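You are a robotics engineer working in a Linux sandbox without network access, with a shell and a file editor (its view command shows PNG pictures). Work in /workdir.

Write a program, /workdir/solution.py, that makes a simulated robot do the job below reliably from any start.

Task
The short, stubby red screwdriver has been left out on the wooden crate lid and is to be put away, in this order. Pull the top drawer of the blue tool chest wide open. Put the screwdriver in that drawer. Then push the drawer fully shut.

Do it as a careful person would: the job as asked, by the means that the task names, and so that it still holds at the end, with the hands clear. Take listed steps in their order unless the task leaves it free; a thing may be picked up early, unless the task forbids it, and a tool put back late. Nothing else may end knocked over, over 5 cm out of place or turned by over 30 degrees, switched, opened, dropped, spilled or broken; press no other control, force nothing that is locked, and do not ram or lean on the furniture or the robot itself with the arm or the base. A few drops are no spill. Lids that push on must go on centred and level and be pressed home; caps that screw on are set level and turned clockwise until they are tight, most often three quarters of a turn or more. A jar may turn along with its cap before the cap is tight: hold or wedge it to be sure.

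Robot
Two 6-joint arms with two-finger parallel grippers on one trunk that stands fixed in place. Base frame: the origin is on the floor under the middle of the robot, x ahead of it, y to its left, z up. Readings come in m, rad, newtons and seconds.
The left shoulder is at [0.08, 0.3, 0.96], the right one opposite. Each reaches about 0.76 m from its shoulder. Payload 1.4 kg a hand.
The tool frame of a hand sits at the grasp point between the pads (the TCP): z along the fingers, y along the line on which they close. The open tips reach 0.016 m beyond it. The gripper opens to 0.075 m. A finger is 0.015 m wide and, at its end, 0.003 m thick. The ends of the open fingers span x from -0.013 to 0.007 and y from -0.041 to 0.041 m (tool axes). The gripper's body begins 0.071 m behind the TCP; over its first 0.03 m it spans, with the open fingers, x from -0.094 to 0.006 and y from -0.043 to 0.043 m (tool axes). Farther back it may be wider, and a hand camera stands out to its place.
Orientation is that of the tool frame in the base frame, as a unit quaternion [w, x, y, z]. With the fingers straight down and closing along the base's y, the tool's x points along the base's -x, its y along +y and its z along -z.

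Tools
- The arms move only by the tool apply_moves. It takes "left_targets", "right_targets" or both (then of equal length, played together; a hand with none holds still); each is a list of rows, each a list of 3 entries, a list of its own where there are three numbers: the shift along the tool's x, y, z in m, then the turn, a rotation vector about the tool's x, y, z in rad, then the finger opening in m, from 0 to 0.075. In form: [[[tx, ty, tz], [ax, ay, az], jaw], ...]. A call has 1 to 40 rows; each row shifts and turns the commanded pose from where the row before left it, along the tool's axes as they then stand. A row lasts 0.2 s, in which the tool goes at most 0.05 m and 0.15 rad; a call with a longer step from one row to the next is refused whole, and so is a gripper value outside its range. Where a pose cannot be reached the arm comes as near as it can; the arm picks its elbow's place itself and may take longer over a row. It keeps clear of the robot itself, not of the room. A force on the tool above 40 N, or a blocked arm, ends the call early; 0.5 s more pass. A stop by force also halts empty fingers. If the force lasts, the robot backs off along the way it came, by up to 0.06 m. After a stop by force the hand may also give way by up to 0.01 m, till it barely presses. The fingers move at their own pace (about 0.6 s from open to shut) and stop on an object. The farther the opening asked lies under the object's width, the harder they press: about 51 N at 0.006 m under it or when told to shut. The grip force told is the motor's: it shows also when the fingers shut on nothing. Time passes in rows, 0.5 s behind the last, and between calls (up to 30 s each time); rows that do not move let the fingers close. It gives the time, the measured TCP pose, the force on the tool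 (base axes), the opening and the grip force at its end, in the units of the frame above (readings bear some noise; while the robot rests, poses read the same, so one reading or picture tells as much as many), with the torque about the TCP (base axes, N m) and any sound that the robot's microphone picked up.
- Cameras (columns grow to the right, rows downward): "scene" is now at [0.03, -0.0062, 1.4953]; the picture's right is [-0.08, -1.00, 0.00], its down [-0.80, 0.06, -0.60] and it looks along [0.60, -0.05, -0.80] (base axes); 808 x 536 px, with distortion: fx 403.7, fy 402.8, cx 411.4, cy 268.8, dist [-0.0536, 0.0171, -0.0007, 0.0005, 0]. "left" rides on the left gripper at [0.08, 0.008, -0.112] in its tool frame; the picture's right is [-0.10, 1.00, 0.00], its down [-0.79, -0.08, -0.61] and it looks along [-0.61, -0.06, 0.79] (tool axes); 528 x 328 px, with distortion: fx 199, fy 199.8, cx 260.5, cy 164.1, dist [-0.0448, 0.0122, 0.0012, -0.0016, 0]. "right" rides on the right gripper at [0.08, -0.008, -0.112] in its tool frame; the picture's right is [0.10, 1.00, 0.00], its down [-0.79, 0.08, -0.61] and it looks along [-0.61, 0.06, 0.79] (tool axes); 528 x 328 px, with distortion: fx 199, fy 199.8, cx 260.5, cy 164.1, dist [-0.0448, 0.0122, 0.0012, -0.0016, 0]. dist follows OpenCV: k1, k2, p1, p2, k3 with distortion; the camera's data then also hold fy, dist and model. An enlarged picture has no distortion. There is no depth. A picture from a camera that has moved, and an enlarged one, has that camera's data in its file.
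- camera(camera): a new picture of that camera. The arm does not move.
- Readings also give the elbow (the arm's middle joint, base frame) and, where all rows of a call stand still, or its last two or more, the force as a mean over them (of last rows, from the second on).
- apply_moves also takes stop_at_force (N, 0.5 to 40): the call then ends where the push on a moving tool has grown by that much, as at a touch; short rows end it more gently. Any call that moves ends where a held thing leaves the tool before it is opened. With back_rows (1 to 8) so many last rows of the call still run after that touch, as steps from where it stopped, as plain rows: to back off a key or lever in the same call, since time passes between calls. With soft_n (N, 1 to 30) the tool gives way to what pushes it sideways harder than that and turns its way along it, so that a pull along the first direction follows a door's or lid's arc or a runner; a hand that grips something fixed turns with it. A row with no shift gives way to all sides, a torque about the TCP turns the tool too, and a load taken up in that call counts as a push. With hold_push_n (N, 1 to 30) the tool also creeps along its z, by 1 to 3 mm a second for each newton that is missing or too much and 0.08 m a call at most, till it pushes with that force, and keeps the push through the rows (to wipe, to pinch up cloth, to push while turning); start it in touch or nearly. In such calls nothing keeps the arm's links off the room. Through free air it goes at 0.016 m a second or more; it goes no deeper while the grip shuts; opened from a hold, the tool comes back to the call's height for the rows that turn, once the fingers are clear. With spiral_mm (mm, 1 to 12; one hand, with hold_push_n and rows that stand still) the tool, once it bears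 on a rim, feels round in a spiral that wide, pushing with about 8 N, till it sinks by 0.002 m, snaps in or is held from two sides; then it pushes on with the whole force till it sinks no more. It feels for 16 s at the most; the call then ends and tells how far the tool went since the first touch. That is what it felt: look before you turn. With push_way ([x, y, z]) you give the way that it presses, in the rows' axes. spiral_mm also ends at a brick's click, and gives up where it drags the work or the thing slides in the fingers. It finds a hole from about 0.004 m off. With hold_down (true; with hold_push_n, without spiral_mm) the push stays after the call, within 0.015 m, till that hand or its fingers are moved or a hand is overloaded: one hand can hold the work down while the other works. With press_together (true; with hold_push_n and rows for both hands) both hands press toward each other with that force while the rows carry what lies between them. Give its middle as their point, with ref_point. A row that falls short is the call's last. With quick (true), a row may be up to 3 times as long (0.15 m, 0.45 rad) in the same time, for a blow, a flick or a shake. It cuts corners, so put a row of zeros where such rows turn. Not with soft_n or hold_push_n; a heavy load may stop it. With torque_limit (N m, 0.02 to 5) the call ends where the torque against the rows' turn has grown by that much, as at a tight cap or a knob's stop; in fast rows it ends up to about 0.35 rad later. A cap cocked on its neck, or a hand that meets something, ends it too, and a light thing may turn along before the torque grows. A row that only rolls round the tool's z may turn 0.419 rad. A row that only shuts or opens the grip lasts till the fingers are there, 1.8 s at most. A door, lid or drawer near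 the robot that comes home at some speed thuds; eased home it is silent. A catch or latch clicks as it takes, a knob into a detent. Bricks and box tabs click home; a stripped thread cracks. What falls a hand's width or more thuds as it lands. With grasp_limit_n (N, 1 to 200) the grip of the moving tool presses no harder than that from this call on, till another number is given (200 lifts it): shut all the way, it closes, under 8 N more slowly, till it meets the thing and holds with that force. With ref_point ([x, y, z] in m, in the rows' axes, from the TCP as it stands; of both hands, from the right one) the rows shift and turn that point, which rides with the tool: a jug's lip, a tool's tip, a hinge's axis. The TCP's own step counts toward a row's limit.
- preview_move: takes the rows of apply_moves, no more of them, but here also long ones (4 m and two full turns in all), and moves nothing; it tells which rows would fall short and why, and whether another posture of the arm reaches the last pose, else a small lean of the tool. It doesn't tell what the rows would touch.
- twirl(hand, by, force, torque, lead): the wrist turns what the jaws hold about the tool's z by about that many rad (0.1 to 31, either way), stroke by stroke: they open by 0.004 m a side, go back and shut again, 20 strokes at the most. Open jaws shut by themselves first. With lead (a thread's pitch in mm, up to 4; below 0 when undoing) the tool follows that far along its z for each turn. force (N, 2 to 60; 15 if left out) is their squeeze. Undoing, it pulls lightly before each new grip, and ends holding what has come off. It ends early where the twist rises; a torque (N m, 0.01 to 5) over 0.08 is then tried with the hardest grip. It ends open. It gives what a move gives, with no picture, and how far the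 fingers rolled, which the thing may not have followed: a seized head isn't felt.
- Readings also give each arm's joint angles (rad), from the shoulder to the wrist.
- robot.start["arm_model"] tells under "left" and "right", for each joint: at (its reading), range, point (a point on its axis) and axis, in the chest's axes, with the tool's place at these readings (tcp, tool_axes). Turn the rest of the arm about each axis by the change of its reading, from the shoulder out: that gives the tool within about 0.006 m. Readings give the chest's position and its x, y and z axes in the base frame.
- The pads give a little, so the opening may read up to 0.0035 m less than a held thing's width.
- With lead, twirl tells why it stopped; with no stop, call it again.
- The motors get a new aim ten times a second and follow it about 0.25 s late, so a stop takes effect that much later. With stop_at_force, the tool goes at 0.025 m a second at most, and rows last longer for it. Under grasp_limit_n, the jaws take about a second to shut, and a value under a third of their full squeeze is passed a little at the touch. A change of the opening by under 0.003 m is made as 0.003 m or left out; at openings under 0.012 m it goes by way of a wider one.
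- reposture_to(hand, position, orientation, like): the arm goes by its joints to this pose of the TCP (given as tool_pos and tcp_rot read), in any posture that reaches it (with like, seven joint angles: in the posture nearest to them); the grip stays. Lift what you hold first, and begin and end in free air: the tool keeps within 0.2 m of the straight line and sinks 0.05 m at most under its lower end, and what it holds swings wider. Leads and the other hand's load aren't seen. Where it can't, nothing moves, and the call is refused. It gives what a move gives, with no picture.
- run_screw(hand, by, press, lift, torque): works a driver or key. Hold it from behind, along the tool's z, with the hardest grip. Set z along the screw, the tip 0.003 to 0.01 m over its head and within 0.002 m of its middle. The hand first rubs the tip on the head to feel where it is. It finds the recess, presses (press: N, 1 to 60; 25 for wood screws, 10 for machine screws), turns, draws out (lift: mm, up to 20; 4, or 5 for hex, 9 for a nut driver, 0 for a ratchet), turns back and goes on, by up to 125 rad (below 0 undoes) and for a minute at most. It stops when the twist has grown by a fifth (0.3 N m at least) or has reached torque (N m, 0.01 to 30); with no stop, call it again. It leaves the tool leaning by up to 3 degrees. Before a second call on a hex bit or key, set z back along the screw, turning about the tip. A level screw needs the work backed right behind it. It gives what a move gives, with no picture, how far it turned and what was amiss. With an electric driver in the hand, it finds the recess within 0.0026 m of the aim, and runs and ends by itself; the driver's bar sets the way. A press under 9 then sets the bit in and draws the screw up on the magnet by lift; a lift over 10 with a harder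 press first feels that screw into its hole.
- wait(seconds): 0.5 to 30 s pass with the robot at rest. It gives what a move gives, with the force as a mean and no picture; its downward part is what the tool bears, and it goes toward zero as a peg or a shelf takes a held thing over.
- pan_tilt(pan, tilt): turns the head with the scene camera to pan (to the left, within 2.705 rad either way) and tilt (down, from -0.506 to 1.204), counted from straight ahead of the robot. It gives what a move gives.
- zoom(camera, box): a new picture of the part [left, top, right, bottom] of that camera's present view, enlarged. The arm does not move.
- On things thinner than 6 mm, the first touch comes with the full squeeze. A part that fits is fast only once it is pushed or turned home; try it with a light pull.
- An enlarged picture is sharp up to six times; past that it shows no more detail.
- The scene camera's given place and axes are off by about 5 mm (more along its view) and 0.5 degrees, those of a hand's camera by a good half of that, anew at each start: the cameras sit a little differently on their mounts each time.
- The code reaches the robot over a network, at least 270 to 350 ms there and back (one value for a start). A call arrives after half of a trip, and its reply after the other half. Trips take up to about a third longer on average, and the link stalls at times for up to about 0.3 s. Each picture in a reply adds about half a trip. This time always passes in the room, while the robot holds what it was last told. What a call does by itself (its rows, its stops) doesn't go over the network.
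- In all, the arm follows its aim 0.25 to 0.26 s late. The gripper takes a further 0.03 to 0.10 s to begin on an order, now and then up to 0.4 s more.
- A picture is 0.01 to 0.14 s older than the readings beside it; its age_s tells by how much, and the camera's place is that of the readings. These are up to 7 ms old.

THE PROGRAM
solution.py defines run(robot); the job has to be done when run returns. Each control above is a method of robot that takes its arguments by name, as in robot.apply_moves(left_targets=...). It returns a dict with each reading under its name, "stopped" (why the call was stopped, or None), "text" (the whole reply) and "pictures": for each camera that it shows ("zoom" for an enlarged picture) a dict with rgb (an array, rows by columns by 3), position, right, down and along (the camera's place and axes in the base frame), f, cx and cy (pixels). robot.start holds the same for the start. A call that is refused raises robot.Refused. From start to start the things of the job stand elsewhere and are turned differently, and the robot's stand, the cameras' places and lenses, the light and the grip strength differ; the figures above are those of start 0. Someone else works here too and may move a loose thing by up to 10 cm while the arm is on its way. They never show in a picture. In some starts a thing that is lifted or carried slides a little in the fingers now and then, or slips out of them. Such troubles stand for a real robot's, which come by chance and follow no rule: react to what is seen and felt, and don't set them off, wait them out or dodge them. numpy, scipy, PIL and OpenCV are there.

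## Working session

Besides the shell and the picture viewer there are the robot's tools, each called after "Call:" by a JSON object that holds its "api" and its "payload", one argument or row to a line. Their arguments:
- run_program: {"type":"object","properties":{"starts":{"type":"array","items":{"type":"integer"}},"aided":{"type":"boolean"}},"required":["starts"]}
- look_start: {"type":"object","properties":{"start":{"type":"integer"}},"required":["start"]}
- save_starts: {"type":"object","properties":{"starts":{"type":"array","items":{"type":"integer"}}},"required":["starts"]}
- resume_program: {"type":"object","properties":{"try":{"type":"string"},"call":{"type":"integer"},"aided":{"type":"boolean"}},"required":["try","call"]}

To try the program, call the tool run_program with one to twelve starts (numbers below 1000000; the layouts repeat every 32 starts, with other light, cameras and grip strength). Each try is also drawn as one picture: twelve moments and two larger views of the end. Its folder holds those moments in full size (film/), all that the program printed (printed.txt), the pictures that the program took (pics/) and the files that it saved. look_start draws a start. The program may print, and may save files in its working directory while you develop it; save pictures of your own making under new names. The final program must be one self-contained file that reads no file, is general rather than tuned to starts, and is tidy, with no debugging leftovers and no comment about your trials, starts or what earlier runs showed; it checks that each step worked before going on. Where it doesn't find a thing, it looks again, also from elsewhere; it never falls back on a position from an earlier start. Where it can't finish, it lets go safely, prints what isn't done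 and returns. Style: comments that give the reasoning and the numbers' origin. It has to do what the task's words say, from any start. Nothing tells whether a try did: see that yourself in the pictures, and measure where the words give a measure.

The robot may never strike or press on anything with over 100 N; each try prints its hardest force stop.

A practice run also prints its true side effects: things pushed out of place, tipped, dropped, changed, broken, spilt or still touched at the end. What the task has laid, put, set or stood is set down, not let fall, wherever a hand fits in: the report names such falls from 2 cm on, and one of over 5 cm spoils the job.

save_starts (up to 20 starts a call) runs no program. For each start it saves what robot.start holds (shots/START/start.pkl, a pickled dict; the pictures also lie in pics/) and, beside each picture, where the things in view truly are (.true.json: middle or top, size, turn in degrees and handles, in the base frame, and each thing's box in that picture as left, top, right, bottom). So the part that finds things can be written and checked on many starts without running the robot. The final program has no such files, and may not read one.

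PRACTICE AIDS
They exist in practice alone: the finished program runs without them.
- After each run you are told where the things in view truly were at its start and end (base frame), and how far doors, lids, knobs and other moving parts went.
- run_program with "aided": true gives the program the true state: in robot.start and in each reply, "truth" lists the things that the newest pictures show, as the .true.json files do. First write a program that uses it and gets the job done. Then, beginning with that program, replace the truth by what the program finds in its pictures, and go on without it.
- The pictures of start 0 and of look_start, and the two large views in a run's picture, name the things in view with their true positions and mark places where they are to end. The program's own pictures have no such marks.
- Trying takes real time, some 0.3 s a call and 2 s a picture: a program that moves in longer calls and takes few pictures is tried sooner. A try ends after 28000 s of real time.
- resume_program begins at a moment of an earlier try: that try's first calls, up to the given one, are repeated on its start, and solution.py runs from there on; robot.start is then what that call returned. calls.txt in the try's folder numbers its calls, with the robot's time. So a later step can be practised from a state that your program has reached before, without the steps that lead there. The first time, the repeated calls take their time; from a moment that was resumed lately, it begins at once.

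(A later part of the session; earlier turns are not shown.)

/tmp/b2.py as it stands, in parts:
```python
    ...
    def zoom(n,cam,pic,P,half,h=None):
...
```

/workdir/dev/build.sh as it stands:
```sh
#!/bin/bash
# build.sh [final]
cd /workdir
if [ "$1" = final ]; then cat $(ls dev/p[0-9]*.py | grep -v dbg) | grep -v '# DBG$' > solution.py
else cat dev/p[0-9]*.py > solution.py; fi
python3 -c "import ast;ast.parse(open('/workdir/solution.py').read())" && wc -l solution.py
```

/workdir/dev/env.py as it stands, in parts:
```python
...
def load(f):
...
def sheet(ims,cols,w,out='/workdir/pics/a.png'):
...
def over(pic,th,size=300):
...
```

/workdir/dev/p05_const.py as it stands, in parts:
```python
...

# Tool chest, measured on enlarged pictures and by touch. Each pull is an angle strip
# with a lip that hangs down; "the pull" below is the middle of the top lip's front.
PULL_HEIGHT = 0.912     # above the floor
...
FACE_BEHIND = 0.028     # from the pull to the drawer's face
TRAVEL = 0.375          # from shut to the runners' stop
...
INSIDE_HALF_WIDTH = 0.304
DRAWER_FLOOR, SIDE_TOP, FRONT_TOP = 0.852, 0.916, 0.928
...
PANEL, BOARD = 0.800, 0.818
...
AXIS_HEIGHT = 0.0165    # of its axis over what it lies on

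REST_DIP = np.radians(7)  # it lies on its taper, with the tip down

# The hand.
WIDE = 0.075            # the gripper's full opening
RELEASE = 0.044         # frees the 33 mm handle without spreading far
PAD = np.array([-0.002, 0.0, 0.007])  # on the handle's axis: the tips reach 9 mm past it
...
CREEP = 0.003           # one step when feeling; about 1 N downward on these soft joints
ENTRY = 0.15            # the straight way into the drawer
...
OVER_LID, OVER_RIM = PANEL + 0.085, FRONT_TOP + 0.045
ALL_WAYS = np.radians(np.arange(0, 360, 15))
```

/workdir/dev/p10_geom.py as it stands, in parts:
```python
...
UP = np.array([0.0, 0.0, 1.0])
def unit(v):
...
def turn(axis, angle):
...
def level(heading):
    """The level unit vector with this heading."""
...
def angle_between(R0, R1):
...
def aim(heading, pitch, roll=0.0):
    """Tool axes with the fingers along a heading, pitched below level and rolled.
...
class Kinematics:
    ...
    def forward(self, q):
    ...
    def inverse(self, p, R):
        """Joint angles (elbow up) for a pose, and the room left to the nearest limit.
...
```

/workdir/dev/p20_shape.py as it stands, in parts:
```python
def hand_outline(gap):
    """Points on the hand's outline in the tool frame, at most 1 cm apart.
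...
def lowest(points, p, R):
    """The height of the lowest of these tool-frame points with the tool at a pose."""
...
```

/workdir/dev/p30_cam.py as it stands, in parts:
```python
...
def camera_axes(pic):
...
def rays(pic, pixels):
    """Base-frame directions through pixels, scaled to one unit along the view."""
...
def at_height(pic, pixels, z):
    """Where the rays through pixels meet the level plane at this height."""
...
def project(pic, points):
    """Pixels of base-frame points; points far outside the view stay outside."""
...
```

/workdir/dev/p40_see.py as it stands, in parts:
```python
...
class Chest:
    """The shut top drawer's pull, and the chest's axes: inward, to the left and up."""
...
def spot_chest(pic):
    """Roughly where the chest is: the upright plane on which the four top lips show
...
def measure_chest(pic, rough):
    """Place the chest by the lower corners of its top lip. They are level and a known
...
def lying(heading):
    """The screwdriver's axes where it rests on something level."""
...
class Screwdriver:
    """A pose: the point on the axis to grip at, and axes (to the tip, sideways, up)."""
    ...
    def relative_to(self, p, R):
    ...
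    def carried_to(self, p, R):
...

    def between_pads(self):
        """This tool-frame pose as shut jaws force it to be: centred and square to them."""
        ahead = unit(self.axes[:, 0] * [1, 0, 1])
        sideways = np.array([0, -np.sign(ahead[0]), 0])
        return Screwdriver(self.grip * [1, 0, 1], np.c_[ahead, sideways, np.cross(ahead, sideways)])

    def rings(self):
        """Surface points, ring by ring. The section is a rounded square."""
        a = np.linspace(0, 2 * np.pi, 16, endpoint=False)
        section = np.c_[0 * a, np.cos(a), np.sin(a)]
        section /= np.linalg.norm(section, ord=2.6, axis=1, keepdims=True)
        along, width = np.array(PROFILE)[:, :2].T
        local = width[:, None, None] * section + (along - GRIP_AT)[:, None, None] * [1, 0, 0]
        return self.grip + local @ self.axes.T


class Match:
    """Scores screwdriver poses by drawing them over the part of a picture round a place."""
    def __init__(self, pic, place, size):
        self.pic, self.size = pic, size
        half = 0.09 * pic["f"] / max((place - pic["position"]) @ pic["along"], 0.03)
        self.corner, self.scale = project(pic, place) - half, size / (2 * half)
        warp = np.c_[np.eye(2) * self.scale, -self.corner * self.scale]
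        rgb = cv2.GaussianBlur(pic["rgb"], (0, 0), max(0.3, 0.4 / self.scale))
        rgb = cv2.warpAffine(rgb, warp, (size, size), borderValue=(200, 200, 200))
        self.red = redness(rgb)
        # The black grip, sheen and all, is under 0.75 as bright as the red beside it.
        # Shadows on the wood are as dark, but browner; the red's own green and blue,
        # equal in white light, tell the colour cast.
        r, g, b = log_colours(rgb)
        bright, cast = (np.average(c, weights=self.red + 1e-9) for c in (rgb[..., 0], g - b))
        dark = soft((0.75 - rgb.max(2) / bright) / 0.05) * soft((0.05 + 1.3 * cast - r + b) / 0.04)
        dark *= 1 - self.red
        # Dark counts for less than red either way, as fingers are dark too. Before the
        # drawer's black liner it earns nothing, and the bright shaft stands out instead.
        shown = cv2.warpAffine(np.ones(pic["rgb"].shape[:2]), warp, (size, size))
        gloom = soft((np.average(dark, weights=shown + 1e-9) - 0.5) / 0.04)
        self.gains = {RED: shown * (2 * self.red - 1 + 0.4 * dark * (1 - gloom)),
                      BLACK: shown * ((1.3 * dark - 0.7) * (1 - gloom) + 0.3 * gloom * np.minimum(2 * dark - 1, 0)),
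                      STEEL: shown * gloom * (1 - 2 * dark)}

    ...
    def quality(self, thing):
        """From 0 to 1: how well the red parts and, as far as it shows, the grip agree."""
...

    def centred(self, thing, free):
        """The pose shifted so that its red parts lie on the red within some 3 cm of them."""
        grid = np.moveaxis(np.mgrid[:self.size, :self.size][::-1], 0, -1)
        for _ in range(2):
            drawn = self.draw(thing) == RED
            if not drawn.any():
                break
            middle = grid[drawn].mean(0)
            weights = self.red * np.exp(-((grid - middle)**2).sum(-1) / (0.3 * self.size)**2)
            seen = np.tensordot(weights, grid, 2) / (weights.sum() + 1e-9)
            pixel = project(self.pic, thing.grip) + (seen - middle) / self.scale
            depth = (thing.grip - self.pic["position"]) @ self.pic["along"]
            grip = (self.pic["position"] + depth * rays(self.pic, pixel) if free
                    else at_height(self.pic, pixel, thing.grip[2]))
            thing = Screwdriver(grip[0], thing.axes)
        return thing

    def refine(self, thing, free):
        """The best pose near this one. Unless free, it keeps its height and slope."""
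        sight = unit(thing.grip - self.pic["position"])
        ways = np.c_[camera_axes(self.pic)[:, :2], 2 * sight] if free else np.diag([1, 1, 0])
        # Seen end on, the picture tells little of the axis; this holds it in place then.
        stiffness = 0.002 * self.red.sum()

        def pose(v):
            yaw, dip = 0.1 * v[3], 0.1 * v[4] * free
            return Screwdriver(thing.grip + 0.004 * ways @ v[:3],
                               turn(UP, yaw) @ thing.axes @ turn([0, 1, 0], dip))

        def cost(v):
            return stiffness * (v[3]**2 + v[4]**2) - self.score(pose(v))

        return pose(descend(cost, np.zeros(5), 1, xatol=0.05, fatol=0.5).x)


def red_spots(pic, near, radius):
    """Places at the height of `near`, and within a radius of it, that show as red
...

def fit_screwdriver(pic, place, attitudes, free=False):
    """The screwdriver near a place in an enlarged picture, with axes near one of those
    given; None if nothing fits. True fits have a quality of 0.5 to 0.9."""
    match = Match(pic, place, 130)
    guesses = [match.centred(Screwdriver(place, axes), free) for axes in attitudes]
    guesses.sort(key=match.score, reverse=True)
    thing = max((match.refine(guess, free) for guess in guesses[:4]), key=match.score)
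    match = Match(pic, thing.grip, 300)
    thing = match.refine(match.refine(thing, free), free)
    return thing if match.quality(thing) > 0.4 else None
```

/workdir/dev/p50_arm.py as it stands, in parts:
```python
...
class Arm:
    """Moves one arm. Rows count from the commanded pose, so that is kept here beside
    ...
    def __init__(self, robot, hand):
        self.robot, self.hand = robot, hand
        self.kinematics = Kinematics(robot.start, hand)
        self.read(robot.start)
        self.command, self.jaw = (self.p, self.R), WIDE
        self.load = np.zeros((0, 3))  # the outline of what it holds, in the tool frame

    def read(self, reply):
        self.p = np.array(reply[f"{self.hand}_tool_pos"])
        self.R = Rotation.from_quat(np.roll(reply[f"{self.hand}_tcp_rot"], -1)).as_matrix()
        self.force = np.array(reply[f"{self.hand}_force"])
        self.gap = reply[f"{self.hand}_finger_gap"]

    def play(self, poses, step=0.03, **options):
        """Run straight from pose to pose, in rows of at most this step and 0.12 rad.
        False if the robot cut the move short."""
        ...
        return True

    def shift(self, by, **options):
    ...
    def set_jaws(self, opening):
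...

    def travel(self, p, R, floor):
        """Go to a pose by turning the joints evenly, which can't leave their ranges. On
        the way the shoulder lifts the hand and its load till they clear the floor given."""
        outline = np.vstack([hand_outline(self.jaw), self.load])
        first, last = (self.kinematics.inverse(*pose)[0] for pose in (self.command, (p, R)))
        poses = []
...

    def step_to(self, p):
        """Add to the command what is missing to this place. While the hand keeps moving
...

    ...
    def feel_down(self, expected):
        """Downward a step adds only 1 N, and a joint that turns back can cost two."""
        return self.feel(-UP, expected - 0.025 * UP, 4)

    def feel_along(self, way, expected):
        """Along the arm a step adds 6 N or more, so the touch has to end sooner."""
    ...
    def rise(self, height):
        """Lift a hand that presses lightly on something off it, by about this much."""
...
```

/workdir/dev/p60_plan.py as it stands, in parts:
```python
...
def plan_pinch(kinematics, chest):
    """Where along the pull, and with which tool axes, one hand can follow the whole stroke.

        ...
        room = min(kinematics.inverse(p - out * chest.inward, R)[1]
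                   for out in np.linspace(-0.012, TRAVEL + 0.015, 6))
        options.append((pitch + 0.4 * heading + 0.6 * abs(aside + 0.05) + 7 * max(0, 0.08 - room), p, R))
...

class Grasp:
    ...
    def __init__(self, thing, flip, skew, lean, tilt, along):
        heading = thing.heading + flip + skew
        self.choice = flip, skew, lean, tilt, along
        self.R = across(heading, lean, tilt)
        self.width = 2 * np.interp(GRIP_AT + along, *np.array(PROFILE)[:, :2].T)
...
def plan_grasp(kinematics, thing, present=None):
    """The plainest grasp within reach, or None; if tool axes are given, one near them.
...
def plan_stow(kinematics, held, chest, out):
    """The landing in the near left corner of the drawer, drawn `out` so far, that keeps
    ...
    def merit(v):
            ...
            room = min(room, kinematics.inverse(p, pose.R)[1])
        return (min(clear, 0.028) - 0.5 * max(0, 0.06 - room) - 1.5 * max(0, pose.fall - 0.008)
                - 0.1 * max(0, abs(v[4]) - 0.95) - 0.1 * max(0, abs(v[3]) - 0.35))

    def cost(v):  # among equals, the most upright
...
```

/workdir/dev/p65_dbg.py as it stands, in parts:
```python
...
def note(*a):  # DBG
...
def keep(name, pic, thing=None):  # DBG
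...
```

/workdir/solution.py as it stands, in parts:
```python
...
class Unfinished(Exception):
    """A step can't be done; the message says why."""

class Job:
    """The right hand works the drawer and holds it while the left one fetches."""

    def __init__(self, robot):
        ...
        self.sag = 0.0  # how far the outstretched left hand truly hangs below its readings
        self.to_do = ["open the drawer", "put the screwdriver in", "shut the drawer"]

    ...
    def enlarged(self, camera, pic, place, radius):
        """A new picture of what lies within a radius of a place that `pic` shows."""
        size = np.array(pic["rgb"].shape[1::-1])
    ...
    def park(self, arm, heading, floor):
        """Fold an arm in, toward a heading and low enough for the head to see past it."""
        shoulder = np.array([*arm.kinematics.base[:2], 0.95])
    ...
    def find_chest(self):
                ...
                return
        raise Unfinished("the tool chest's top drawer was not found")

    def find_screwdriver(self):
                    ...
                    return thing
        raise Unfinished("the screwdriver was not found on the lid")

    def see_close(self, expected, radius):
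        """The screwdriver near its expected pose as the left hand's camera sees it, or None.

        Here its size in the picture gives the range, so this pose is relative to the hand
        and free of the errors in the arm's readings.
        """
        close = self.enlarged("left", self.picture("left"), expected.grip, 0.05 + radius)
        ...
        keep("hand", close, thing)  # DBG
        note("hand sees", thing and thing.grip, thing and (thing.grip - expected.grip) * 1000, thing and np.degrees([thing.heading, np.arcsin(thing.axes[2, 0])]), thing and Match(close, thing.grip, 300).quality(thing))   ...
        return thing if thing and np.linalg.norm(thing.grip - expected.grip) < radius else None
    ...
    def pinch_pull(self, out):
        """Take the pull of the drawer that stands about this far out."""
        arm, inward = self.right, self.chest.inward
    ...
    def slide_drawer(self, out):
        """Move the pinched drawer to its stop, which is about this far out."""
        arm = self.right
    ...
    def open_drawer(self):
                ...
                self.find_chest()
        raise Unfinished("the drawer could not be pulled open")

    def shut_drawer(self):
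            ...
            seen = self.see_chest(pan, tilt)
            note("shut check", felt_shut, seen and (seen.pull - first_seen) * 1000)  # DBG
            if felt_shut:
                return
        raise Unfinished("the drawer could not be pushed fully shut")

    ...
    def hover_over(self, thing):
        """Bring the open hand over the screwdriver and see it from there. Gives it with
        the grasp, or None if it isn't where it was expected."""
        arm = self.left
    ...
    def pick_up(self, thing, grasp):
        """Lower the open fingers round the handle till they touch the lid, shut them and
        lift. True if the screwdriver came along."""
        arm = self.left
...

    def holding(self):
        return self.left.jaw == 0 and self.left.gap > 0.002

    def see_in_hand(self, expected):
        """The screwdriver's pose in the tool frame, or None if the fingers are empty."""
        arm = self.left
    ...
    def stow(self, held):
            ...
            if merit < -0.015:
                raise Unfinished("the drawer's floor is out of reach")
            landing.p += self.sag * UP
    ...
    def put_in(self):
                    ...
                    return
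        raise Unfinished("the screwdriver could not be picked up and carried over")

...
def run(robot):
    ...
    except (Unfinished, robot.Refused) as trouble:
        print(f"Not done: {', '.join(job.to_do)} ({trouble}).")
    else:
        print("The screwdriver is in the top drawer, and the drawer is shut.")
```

```bash
cd /workdir; python3 - <<'EOF'
s=open('dev/p40_see.py').read()
a=s.index('    def between_pads(self):');b=s.index('    def rings(self):')
s=s[:a]+'''    def between_pads(self):
        """This tool-frame pose as shut jaws force it to be: centred, and flat against them.
        Friction can keep it askew, so the direction of its axis stays."""
        ahead = self.axes[:, 0]
        up = unit(np.cross(ahead, [0, -np.sign(ahead[0]), 0]))
        pinched = self.grip + ((PAD - self.grip) @ ahead) * ahead
        return Screwdriver(self.grip - pinched * [0, 1, 0], np.c_[ahead, np.cross(up, ahead), up])

'''+s[b:]
s=s.replace('''    def centred(self, thing, free):''','''    def centred(self, thing, freedom):''')
s=s.replace('''            grip = (self.pic["position"] + depth * rays(self.pic, pixel) if free
                    else at_height(self.pic, pixel, thing.grip[2]))''','''            grip = (at_height(self.pic, pixel, thing.grip[2]) if freedom == LYING
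                    else self.pic["position"] + depth * rays(self.pic, pixel))''')
s=s.replace('''    def refine(self, thing, free):
        """The best pose near this one. Unless free, it keeps its height and slope."""
        sight = unit(thing.grip - self.pic["position"])
        ways = np.c_[camera_axes(self.pic)[:, :2], 2 * sight] if free else np.diag([1, 1, 0])
''','''    def refine(self, thing, freedom):
        """The best pose near this one."""
        sight = unit(thing.grip - self.pic["position"])
        ways = (np.diag([1, 1, 0]) if freedom == LYING
                else np.c_[camera_axes(self.pic)[:, :2], 2 * sight * (freedom == FREE)])
''')
s=s.replace("0.1 * v[4] * free\n","0.1 * v[4] * (freedom != LYING)\n")
a=s.index('def fit_screwdriver(')
s=s[:a]+'''def fit_screwdriver(pic, place, attitudes, freedom):
    """The screwdriver near a place in an enlarged picture, with axes near one of those
    given; None if nothing fits. True fits have a quality of 0.5 to 0.9."""
    match = Match(pic, place, 130)
    guesses = [match.centred(Screwdriver(place, axes), freedom) for axes in attitudes]
    guesses.sort(key=match.score, reverse=True)
    thing = max((match.refine(guess, freedom) for guess in guesses[:4]), key=match.score)
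    match = Match(pic, thing.grip, 300)
    thing = match.refine(match.refine(thing, freedom), freedom)
    return thing if match.quality(thing) > 0.4 else None
'''
open('dev/p40_see.py','w').write(s)
s=open('dev/p05_const.py').read()
s=s.replace('''

REST_DIP = np.radians(7)  # it lies on its taper, with the tip down
''','''REST_DIP = np.radians(7)  # it lies on its taper, with the tip down
# What a fit to a picture keeps as it was guessed: height and slope, the range, or nothing.
LYING, HELD, FREE = "lying", "held", "free"
''').replace("lies on\n\nREST","lies on\nREST")
open('dev/p05_const.py','w').write(s)
EOF
sed -n 20,32p dev/p05_const.py
cat > dev/t26.py <<'EOF'
exec(open('/workdir/dev/env.py').read())
def camframe(pic): return pic['position'],camera_axes(pic)
pairs=pickle.load(open('/workdir/pics/pairs.pkl','rb'))
rng=np.random.default_rng(0)
ims=[]
for n,a,b,g,ax in pairs:
    if 'start23' in n: continue
    th=Screwdriver(g,ax)
    for name,pic,e in (('lid',a,th),('drw',b,th.relative_to(*camframe(a)).carried_to(*camframe(b)))):
        out=[]
        for k in range(4):
            p=Screwdriver(e.grip+(k>0)*rng.normal(0,.003,3),e.axes@turn(UP,(k>0)*rng.normal(0,.2))@turn([0,1,0],(k>0)*rng.normal(0,.2)))
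            r=fit_screwdriver(pic,p.grip,[turn(UP,x)@p.axes for x in (0,-.4,.4)],HELD)
            tip=lambda t:t.grip+.074*t.axes[:,0]
            if r is None: out.append('None');continue
            out.append('%4.1f/%4.1f>%4.1f/%4.1f q%.2f'%(1e3*np.linalg.norm(p.grip-e.grip),1e3*np.linalg.norm(tip(p)-tip(e)),1e3*np.linalg.norm(r.grip-e.grip),1e3*np.linalg.norm(tip(r)-tip(e)),Match(pic,r.grip,300).quality(r)))
            if k==1: ims.append(over(pic,r)[0])
        print(n,name,' | '.join(out))
sheet(ims,8,230)
EOF
python3 dev/t26.py
```

```text
PROFILE = [(0.000, 0.0040, RED), (0.003, 0.0125, RED), (0.007, 0.0158, RED),
           (0.0085, 0.0167, BLACK), (0.022, 0.0165, BLACK), (0.029, 0.0157, BLACK),
           (0.040, 0.0128, RED), (0.044, 0.0122, RED), (0.048, 0.0137, RED),
           (0.050, 0.0127, RED), (0.053, 0.0030, STEEL), (0.080, 0.0027, BLACK),
           (0.095, 0.0013, BLACK)]
GRIP_AT = 0.021         # the middle of the handle's thick part, from the butt
AXIS_HEIGHT = 0.0165    # of its axis over what it lies on
REST_DIP = np.radians(7)  # it lies on its taper, with the tip down
# What a fit to a picture keeps as it was guessed: height and slope, the range, or nothing.
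LYING, HELD, FREE = "lying", "held", "free"

# The hand.
WIDE = 0.075            # the gripper's full opening
s/010_start1 lid  0.0/ 0.0> 0.1/ 2.0 q0.88 |  5.0/22.5> 0.9/ 3.2 q0.88 |  7.2/12.0> 0.2/ 0.8 q0.88 |  2.9/17.7> 3.1/22.8 q0.88
s/010_start1 drw  0.0/ 0.0> 1.1/ 6.3 q0.66 |  3.6/ 9.4> 3.9/13.2 q0.63 |  3.1/ 5.6> 1.7/ 9.3 q0.66 |  2.3/24.7> 3.8/23.9 q0.65
s/011_start0 lid  0.0/ 0.0> 0.1/ 0.3 q0.84 |  7.4/31.5> 7.3/ 6.2 q0.77 |  3.8/21.6> 2.4/ 2.0 q0.84 |  2.7/20.0> 2.1/ 1.6 q0.83
s/011_start0 drw  0.0/ 0.0> 0.5/ 2.3 q0.82 |  6.2/38.9> 6.2/ 5.8 q0.82 |  3.6/25.7> 3.3/ 3.8 q0.83 |  5.2/25.2> 0.6/ 2.2 q0.82
/012_start10 lid  0.0/ 0.0> 0.3/ 0.7 q0.79 |  4.7/23.3> 3.0/ 2.7 q0.77 |  5.0/12.5> 2.5/ 2.2 q0.77 |  3.6/25.0> 2.1/ 2.3 q0.79
/012_start10 drw  0.0/ 0.0> 0.2/ 5.4 q0.73 |  4.8/35.9> 0.6/ 5.6 q0.74 |  1.8/10.2> 0.7/ 5.2 q0.73 |  5.3/19.9> 5.2/ 6.3 q0.77
s/012_start2 lid  0.0/ 0.0> 0.2/ 0.6 q0.84 |  4.9/19.3> 1.8/ 1.7 q0.84 |  3.4/16.6> 2.1/ 1.6 q0.84 |  6.3/36.3> 4.4/ 3.6 q0.81
s/012_start2 drw  0.0/ 0.0> 0.3/ 0.3 q0.82 |  5.8/20.3> 4.8/ 3.4 q0.75 |  2.7/ 8.8> 1.2/ 0.7 q0.80 |  4.6/40.5> 1.0/ 1.0 q0.83
s/012_start3 lid  0.0/ 0.0> 0.3/ 0.3 q0.67 |  4.5/29.8> 2.5/ 7.5 q0.60 |  4.2/ 8.1> 3.0/ 6.8 q0.61 |  5.4/26.4> 1.5/ 1.3 q0.67
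s/012_start3 drw  0.0/ 0.0> 1.5/ 2.5 q0.70 |  4.7/ 9.8> 2.2/ 3.3 q0.69 |  7.7/11.6> 1.9/ 3.1 q0.70 |  6.5/16.2> 7.6/ 8.6 q0.63
s/012_start5 lid  0.0/ 0.0> 0.2/ 0.3 q0.69 |  4.2/25.0> 5.4/12.3 q0.59 |  7.3/ 2.9> 2.5/ 2.7 q0.69 |  2.4/48.2> 9.0/22.9 q0.54
s/012_start5 drw  0.0/ 0.0> 1.7/ 1.9 q0.71 |  5.1/15.8> 2.9/ 4.2 q0.70 |  6.1/34.1> 2.3/ 1.0 q0.69 |  7.0/46.0>16.1/28.7 q0.61
s/012_start6 lid  0.0/ 0.0> 0.1/ 1.3 q0.81 |  7.8/26.3> 5.4/ 4.7 q0.77 |  3.3/16.7> 1.9/ 1.7 q0.80 |  3.3/37.4> 1.6/ 1.5 q0.80
s/012_start6 drw  0.0/ 0.0> 0.5/ 1.4 q0.77 |  3.0/22.0> 2.5/ 1.9 q0.74 |  9.1/18.0> 1.2/ 0.5 q0.77 |  2.2/30.2> 4.9/35.7 q0.74
s/012_start7 lid  0.0/ 0.0> 0.1/ 0.4 q0.70 |  4.4/15.2> 2.3/ 2.2 q0.68 |  5.9/20.2> 5.7/ 7.4 q0.66 |  2.1/20.3> 0.3/ 0.2 q0.70
s/012_start7 drw  0.0/ 0.0> 4.8/ 9.3 q0.70 |  1.9/ 7.9> 3.2/11.4 q0.71 |  4.0/19.5> 2.2/14.1 q0.74 |  2.6/16.2> 2.2/14.3 q0.68
s/012_start8 lid  0.0/ 0.0> 0.3/ 0.2 q0.66 |  1.7/ 3.3> 1.1/ 1.5 q0.66 |  5.0/ 4.2> 3.3/ 3.8 q0.65 |  3.5/27.0> 1.1/ 1.3 q0.66
s/012_start8 drw  0.0/ 0.0> 4.0/ 7.4 q0.68 |  4.3/29.9> 3.6/ 5.7 q0.70 |  7.7/23.9> 5.7/10.2 q0.75 |  1.3/18.6> 3.6/ 5.6 q0.70
s/012_start9 lid  0.0/ 0.0> 0.0/ 0.2 q0.66 |  3.5/16.8> 2.6/ 3.4 q0.65 |  2.7/27.6> 1.0/ 1.4 q0.66 |  4.0/14.8> 4.5/ 8.1 q0.59
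s/012_start9 drw  0.0/ 0.0> 3.6/ 8.9 q0.75 |  3.8/15.1> 4.9/ 7.9 q0.72 |  2.9/14.1> 4.7/ 7.9 q0.73 |  5.8/13.4> 4.7/11.1 q0.77
```

```bash
cd /workdir; python3 - <<'EOF'
s=open('dev/p40_see.py').read()
s=s.replace("+ 1e-9) - 0.5) / 0.04)","+ 1e-9) - 0.62) / 0.04)")
open('dev/p40_see.py','w').write(s)

s=open('dev/p50_arm.py').read()
s=s.replace('''        self.force = np.array(reply[f"{self.hand}_force"])
''','''        self.force = np.array(reply[f"{self.hand}_force"])  # DBG
''')
s=s.replace('''    def play(self, poses''','''    def holding(self):
        return self.jaw == 0 and self.gap > 0.002

    def play(self, poses''')
a=s.index('    def travel(');b=s.index('    def step_to(')
s=s[:a]+'''    def travel(self, p, R, floor=0.0):
        """Go to a pose by turning the joints evenly, which can't leave their ranges. On
        the way the shoulder lifts the hand and its load till they clear the floor given.

        With the elbow almost straight, friction alone can read as a force that stops the
        move. So it is taken up once more, slowly, unless the load was lost.
        """
        outline = np.vstack([hand_outline(self.jaw), self.load])
        for step in (0.03, 0.01):
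            first, last = (self.kinematics.inverse(*pose)[0] for pose in (self.command, (p, R)))
            poses = []
            for q in np.linspace(first, last, int(abs(last - first).max() / 0.06) + 2):
                pose = self.kinematics.forward(q)
                while lowest(outline, *pose) < floor and q[1] > first[1] - 1:
                    q[1] -= 0.01
                    pose = self.kinematics.forward(q)
                poses.append(pose)
            if self.play(poses + [(p, R)], step):
                return True
            if self.jaw == 0 and not self.holding():
                break
        return False

'''+s[b:]
s=s.replace("expected - 0.025 * UP, 4)","expected - 0.035 * UP, 4)")
open('dev/p50_arm.py','w').write(s)

s=open('dev/p60_plan.py').read()
s=s.replace("np.linspace(-0.012, TRAVEL + 0.015, 6)","np.linspace(-0.025, TRAVEL + 0.015, 6)")
s=s.replace("        self.choice = flip, skew, lean, tilt, along\n","        self.choice = flip, skew, lean, tilt, along  # DBG\n")
s=s.replace('''        return (min(clear, 0.028) - 0.5 * max(0, 0.06 - room) - 1.5 * max(0, pose.fall - 0.008)
                - 0.1 * max(0, abs(v[4]) - 0.95) - 0.1 * max(0, abs(v[3]) - 0.35))
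''','''        return (min(clear, 0.028) - 0.5 * max(0, 0.06 - room) - 0.03 * max(0, 0.2 - room)
                - 1.5 * max(0, pose.fall - 0.008)
                - 0.1 * max(0, abs(v[4]) - 0.95) - 0.1 * max(0, abs(v[3]) - 0.35))
''')
open('dev/p60_plan.py','w').write(s)
EOF
cat > dev/p70_job.py <<'EOF'


# ---------------------------------------------------------------- the job

class Unfinished(Exception):
    """A step can't be done; the message says why."""


class Job:
    """The right hand works the drawer and holds it while the left one fetches."""

    def __init__(self, robot):
        self.robot = robot
        self.left, self.right = Arm(robot, "left"), Arm(robot, "right")
        self.chest = None
        self.chest_view = None  # how the head saw the chest, and where its shut pull showed
        self.shut_at = None     # the right TCP on the pull of the shut drawer
        self.grasp = None       # by which the screwdriver was last taken
        self.sag = 0.0          # how far the outstretched left hand hangs below its readings
        self.to_do = ["open the drawer", "put the screwdriver in", "shut the drawer"]

    # ---- looking

    def picture(self, camera, pan=None, tilt=None):
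        if pan is not None:
            self.robot.pan_tilt(pan=pan, tilt=tilt)
        return self.robot.camera(camera=camera)["pictures"][camera]

    def enlarged(self, camera, pic, place, radius):
        """A new picture of what lies within a radius of a place that `pic` shows."""
        size = np.array(pic["rgb"].shape[1::-1])
        across_view = 2 * radius * pic["f"] / max((place - pic["position"]) @ pic["along"], 0.05)
        half = size / 2 * np.clip(across_view / size[1], 1 / 6, 1)  # sharp up to six times
        middle = np.clip(project(pic, place), half, size - half)
        box = np.r_[middle - half, middle + half].round().astype(int).tolist()
        return self.robot.zoom(camera=camera, box=box)["pictures"]["zoom"]

    def park(self, arm, heading, floor=0.0):
        """Fold an arm in, toward a heading and low enough for the head to see past it."""
        shoulder = np.array([*arm.kinematics.base[:2], 0.95])
        arm.travel(shoulder + 0.34 * level(heading), aim(heading, np.radians(45)), floor)

    def see_chest(self, parked, pan, tilt):
        self.park(self.right, parked)
        pic = self.picture("scene", pan, tilt)
        rough = spot_chest(pic)
        return rough and measure_chest(self.enlarged("scene", pic, rough.pull, 0.27), rough)

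    def find_chest(self):
        for view in ((0, -0.3, 0.7), (-0.3, -0.5, 0.6), (-0.3, 0.1, 0.6)):
            chest = self.see_chest(*view)
            note("chest", chest and chest.pull, chest and chest.heading)  # DBG
            if chest and abs(chest.pull[2] - PULL_HEIGHT) < 0.035:
                self.chest_view = view, chest.pull
                self.chest = Chest(np.array([*chest.pull[:2], PULL_HEIGHT]), chest.heading)
                return
        raise Unfinished("the tool chest's top drawer was not found")

    def views_of_lid(self):
        """Pictures of the lid, one at a time: the head's, with the left arm out of its
        way on either side, and then the left hand's from above."""
        arm = self.left
        for parked, pan, tilt in ((1.05, 0.55, 0.85), (-0.1, 0.8, 0.85)):
            self.park(arm, parked, OVER_RIM)
            yield "scene", self.picture("scene", pan, tilt)
        for heading in (0.1, 0.6):
            over = np.array([*arm.kinematics.base[:2], 1.0]) + 0.5 * level(heading)
            arm.travel(over, aim(heading, np.radians(65)), OVER_RIM)
            yield "left", self.picture("left")

    def find_screwdriver(self):
        lid = np.array([*self.left.kinematics.base[:2], PANEL + AXIS_HEIGHT])
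        for camera, pic in self.views_of_lid():
            for spot in red_spots(pic, lid, 0.85)[:5]:  # a little more than the arm's reach
                close = self.enlarged(camera, pic, spot, 0.09)
                thing = fit_screwdriver(close, spot, [lying(a) for a in ALL_WAYS], LYING)
                keep("find", close, thing)  # DBG
                note("found", camera, thing and thing.grip, thing and np.degrees(thing.heading), "r", thing and np.linalg.norm(thing.grip - lid))  # DBG
                if thing:
                    return thing
        raise Unfinished("the screwdriver was not found on the lid")

    def see_close(self, expected, radius, freedom=FREE):
        """The screwdriver near its expected pose as the left hand's camera sees it, or None.

        Here its size in the picture gives the range, so this pose is relative to the hand
        and free of the errors in the arm's readings.
        """
        close = self.enlarged("left", self.picture("left"), expected.grip, 0.05 + radius)
        attitudes = [turn(UP, a) @ expected.axes for a in (0, -0.4, 0.4)]
        thing = fit_screwdriver(close, expected.grip, attitudes, freedom)
        keep("hand", close, thing)  # DBG
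        note("hand sees", thing and thing.grip, thing and np.round((thing.grip - expected.grip) * 1000, 1), thing and np.round(np.degrees([thing.heading, np.arcsin(thing.axes[2, 0])])), thing and Match(close, thing.grip, 300).quality(thing))  # DBG
        return thing if thing and np.linalg.norm(thing.grip - expected.grip) < radius else None

    # ---- the drawer

    def drawn_out(self):
        return (self.shut_at - self.right.p) @ self.chest.inward

    def has_pull(self):
        return self.right.jaw == 0 and 0.018 < self.right.gap < 0.036  # the strip is 26 mm high

    def pinch_pull(self, out):
        """Take the pull of the drawer that stands about this far out."""
        arm, inward = self.right, self.chest.inward
        p, R = plan_pinch(arm.kinematics, self.chest)
        note("pinch", p, R[:, 2])  # DBG
        face = p + (FACE_BEHIND - 0.02 - out) * inward  # the tips reach 2 cm past the TCP
        arm.set_jaws(0.06)
        arm.travel(face - min(0.08, TRAVEL + 0.04 - out) * inward, R)
        arm.play([(face - 0.04 * inward, R)], step=0.01)
        arm.step_to(face - 0.025 * inward)
        arm.feel_along(inward, face)
        arm.shift(-0.004 * inward)  # so that the tips don't scrape the paint
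        arm.set_jaws(0)
        note("pinched", arm.p, arm.gap)  # DBG
        return self.has_pull()

    def let_go_of_pull(self):
        """Open the right hand and back off, as far as the arm can fold."""
        arm = self.right
        arm.set_jaws(0.06)
        room = TRAVEL + 0.04 - (self.chest.pull - arm.p) @ self.chest.inward
        arm.shift(-np.clip(room, 0.03, 0.07) * self.chest.inward, step=0.01)

    def slide_drawer(self, out):
        """Move the pinched drawer to its stop, which is about this far out."""
        arm = self.right
        way = self.chest.inward * (1 if out < TRAVEL / 2 else -1)
        stop = self.shut_at - out * self.chest.inward
        for short in (0.05, 0.015):  # the runners take 5 to 15 N
            if self.has_pull() and (stop - arm.p) @ way > short:
                arm.shift(((stop - arm.p) @ way - short) * way, step=0.015)
        if self.has_pull():
            arm.feel_along(way, stop)
        note("drawer", self.drawn_out(), arm.gap)  # DBG

    def open_drawer(self):
        out = 0
        for _ in range(4):
            if self.pinch_pull(out):
                if self.shut_at is None:
                    self.shut_at = self.right.p
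                self.slide_drawer(TRAVEL)
                if self.has_pull() and self.drawn_out() > TRAVEL - 0.02:
                    self.right.shift(0.004 * self.chest.inward)  # ease off the stop
                    return
                out = max(self.drawn_out(), 0)
            self.let_go_of_pull()
            if self.shut_at is None:
                self.find_chest()
        raise Unfinished("the drawer could not be pulled open")

    def shut_drawer(self):
        """Push the drawer home, let go, and see that it stays there. From the same view
        as at first, the shut pull shows within 2 mm of the same place."""
        view, shut_pull = self.chest_view
        out = self.drawn_out()
        for _ in range(3):
            if self.has_pull() or self.pinch_pull(out):
                self.slide_drawer(0)
            out = self.drawn_out()
            self.let_go_of_pull()
            seen = self.see_chest(*view)
            note("shut check", out, seen and (seen.pull - shut_pull) * 1000)  # DBG
            if seen:
                out = (shut_pull - seen.pull) @ self.chest.inward
            if out < 0.004:
                return
        raise Unfinished("the drawer could not be pushed fully shut")

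    # ---- the screwdriver

    def hover_over(self, thing):
        """Bring the open hand over the screwdriver and see it from there. Gives it with
        the grasp, or None if it isn't where it was expected."""
        arm = self.left
        grasp = plan_grasp(arm.kinematics, thing)
        for _ in range(3):
            if grasp is None:
                note("no grasp")  # DBG
                return None
            note("grasp", np.degrees(grasp.choice[:4]), grasp.choice[4], grasp.touch)  # DBG
            arm.jaw = grasp.gap
            far = np.linalg.norm(grasp.hover - arm.p) > 0.08
            arm.travel(grasp.hover, grasp.R, OVER_LID if far else BOARD + 0.01)
            thing = self.see_close(thing, 0.05)
            grasp = thing and plan_grasp(arm.kinematics, thing, arm.R)
            if (grasp and np.linalg.norm(grasp.hover - arm.p) < 0.035
                    and angle_between(grasp.R, arm.R) < 0.3):
                return thing, grasp
        return None

    def pick_up(self, thing, grasp):
        """Lower the open fingers round the handle till they touch the lid, shut them and
        lift. Gives the screwdriver's pose in the hand, or None if it didn't come along."""
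        arm, self.grasp = self.left, grasp
        note("grasp", np.degrees(grasp.choice[:4]), grasp.choice[4], grasp.touch)  # DBG
        arm.jaw = grasp.gap
        above = grasp.touch + 0.010 * grasp.back
        arm.play([(grasp.hover, grasp.R), (above + 0.025 * grasp.back, grasp.R)], step=0.01)
        for back in (0.012, 0):
            arm.step_to(above + back * grasp.back)
        touched = arm.feel_down(grasp.touch)
        note("touch", touched, np.round((arm.p - grasp.touch) * 1000, 1))  # DBG
        self.sag = np.clip(grasp.surface + arm.p[2] - grasp.touch[2] - PANEL, 0, 0.02)
        seen = self.see_close(thing, 0.02)
        if touched and seen:
            raise_by = grasp.p[2] - grasp.touch[2]
            if raise_by > 0.002:  # tilted fingers rather follow the lid down as they shut
                arm.rise(raise_by)
            arm.set_jaws(0)
            note("shut on", arm.gap, grasp.width)  # DBG
        # Caught 30 degrees askew between the pads' edges, it is up to 14 mm wider.
        if not (arm.holding() and -0.008 < arm.gap - grasp.width < 0.016):
            arm.set_jaws(grasp.gap)
            arm.play([(grasp.hover, grasp.R)], step=0.01)
            return None
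        expected = seen.relative_to(arm.p, arm.R).between_pads()
        arm.play([(grasp.touch + 0.05 * grasp.back, grasp.R)], step=0.01)
        return self.see_in_hand(expected)

    def see_in_hand(self, expected):
        """The screwdriver's pose in the tool frame, or None if the fingers are empty."""
        arm = self.left
        if not arm.holding():
            return None
        seen = self.see_close(expected.carried_to(arm.p, arm.R), 0.02, HELD)
        held = seen.relative_to(arm.p, arm.R).between_pads() if seen else expected
        note("held", held.grip, held.axes[:, 0])  # DBG
        arm.load = held.rings().reshape(-1, 3)
        return held

    def set_down(self, p, R, back):
        """From some way `back`, lower the screwdriver till it touches near this tool pose,
        let go and return. It stays in the hand if there is nothing to set it on."""
        arm = self.left
        start, above = arm.command, p + 0.010 * UP
        arm.play([(above + 0.05 * back, R)], step=0.01)
        for distance in (0.03, 0.015, 0):
            arm.step_to(above + distance * back)
        touched = arm.feel_down(p)
        note("floor", touched, np.round((arm.p - p) * 1000, 1))  # DBG
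        keep("down", self.picture("left"))  # DBG
        if touched:
            arm.shift(3 * CREEP * UP)  # takes off the push, but doesn't lift
            arm.set_jaws(min(arm.gap + RELEASE - 0.033, WIDE))
        arm.play([(above, R), start], step=0.01)
        keep("out", self.picture("left"))  # DBG

    def stow(self, held):
        """Carry the screwdriver over and lay it in the drawer, unless it slips out before."""
        arm = self.left
        for _ in range(3):
            landing, merit = plan_stow(arm.kinematics, held, self.chest, self.drawn_out())
            note("stow", merit, landing.p, landing.R[:, 2], "fall", landing.fall, "room", arm.kinematics.inverse(landing.p, landing.R)[1], arm.kinematics.inverse(landing.p + ENTRY * landing.back, landing.R)[1])  # DBG
            if merit < -0.02:
                raise Unfinished("the drawer's floor is out of reach")
            p = landing.p + self.sag * UP
            arrived = arm.travel(p + ENTRY * landing.back, landing.R, OVER_RIM)
            before, held = held, self.see_in_hand(held)
            if held is None:
                return
            if np.abs(held.rings() - before.rings()).max() < 0.012:
                break  # else it has slid in the fingers, and needs a new plan
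        if arrived:
            self.set_down(p, landing.R, landing.back)
        if arm.holding():
            raise Unfinished("the screwdriver could not be set down in the drawer")

    def shows_in_drawer(self, pic):
        middle = self.chest.pull + (0.2 - self.drawn_out()) * self.chest.inward
        middle[2] = DRAWER_FLOOR + AXIS_HEIGHT
        for spot in red_spots(pic, middle, 0.4):
            x, y, _ = (spot - middle) @ self.chest.axes
            note("red near drawer", spot)  # DBG
            if abs(x) < 0.18 and abs(y) < INSIDE_HALF_WIDTH + 0.01:
                return True
        return False

    def lies_in_drawer(self):
        """Whether the left hand, from where it is, or else the head sees the screwdriver
        on the open drawer's floor. The left arm ends clear of the drawer."""
        if self.left.jaw == 0:
            self.left.set_jaws(WIDE)
        by_hand = self.picture("left")
        self.park(self.left, 0.5, OVER_RIM)
        return (self.shows_in_drawer(by_hand)
                or self.shows_in_drawer(self.picture("scene", -0.15, 0.9)))

    def put_in(self):
        for _ in range(8):
            found = self.hover_over(self.find_screwdriver())
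            held = found and self.pick_up(*found)
            if held:
                self.stow(held)
                if self.lies_in_drawer():
                    return
        raise Unfinished("the screwdriver could not be picked up and carried over")

    def work(self):
        self.park(self.left, 1.05, OVER_LID)
        self.find_chest()
        for step in (self.open_drawer, self.put_in, self.shut_drawer):
            step()
            self.to_do.pop(0)

    def let_go(self):
        """Free both hands. A screwdriver still held goes back to where it was taken."""
        if self.left.holding():
            self.left.travel(self.grasp.hover, self.grasp.R, OVER_RIM)
            self.set_down(self.grasp.p, self.grasp.R, self.grasp.back)
        if self.right.jaw == 0:
            self.let_go_of_pull()


def run(robot):
    job = Job(robot)
    try:
        job.work()
    except (Unfinished, robot.Refused) as trouble:
        print(f"Not done: {', '.join(job.to_do)} ({trouble}).")
        job.let_go()
    else:
        print("The screwdriver is in the top drawer, and the drawer is shut.")
EOF
python3 - <<'EOF'
s=open('/workdir/dev/p50_arm.py').read()
s=s.replace('''        outline = np.vstack([hand_outline(self.jaw), self.load])
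''','''        outline = hand_outline(self.jaw)
        if self.holding():
            outline = np.vstack([outline, self.load])
''')
s=s.replace("# the outline of what it holds, in the tool frame","# the outline of what it last held, in the tool frame")
open('/workdir/dev/p50_arm.py','w').write(s)
EOF
dev/build.sh; cat dev/t22.py | head -40
```

```text
1066 solution.py
exec(open('/workdir/dev/t21.py').read().split('for s in range')[0])
for pull in ([0.798,-0.36],[0.798,-0.26]):
  c=Chest(np.array([*pull,0.912]),0)
  for along in (0,0.025,0.05):
   for flip in (0,180):
    for lean in ((-15,0,15,30,45) if along==0 else (45,)):
        th=Screwdriver.lying(np.array([0.6,0.3,0.8165]),0);g=Grasp(th,r(flip),0,r(lean),0,along)
        L,m=plan_stow(K,inhand(th,g.p,g.R),c,TRAVEL)
        ax=L.R@inhand(th,g.p,g.R).axes
        print(pull,along,flip,lean,'merit %.3f fall %.3f'%(m,L.fall),np.round(L.p,3),'hd %.0f dip %.0f tilt %.0f'%(np.degrees(L.rest.heading),-np.degrees(np.arcsin(ax[2,0]))-7,np.degrees(np.arcsin(ax[2,1]))),'room %.2f'%K.inverse(L.p,L.R)[1])
```

```bash
cd /workdir; python3 - <<'EOF'
s=open('/workdir/dev/p70_job.py').read()
s=s.replace('''        for parked, pan, tilt in ((1.05, 0.55, 0.85), (-0.1, 0.8, 0.85)):
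            self.park(arm, parked, OVER_RIM)
            yield "scene", self.picture("scene", pan, tilt)
''','''        for parked, floor, pan in ((1.05, OVER_LID, 0.55), (-0.1, OVER_RIM, 0.8)):
            self.park(arm, parked, floor)
            yield "scene", self.picture("scene", pan, 0.85)
''')
open('/workdir/dev/p70_job.py','w').write(s)
EOF
dev/build.sh
```

```text
1066 solution.py
```

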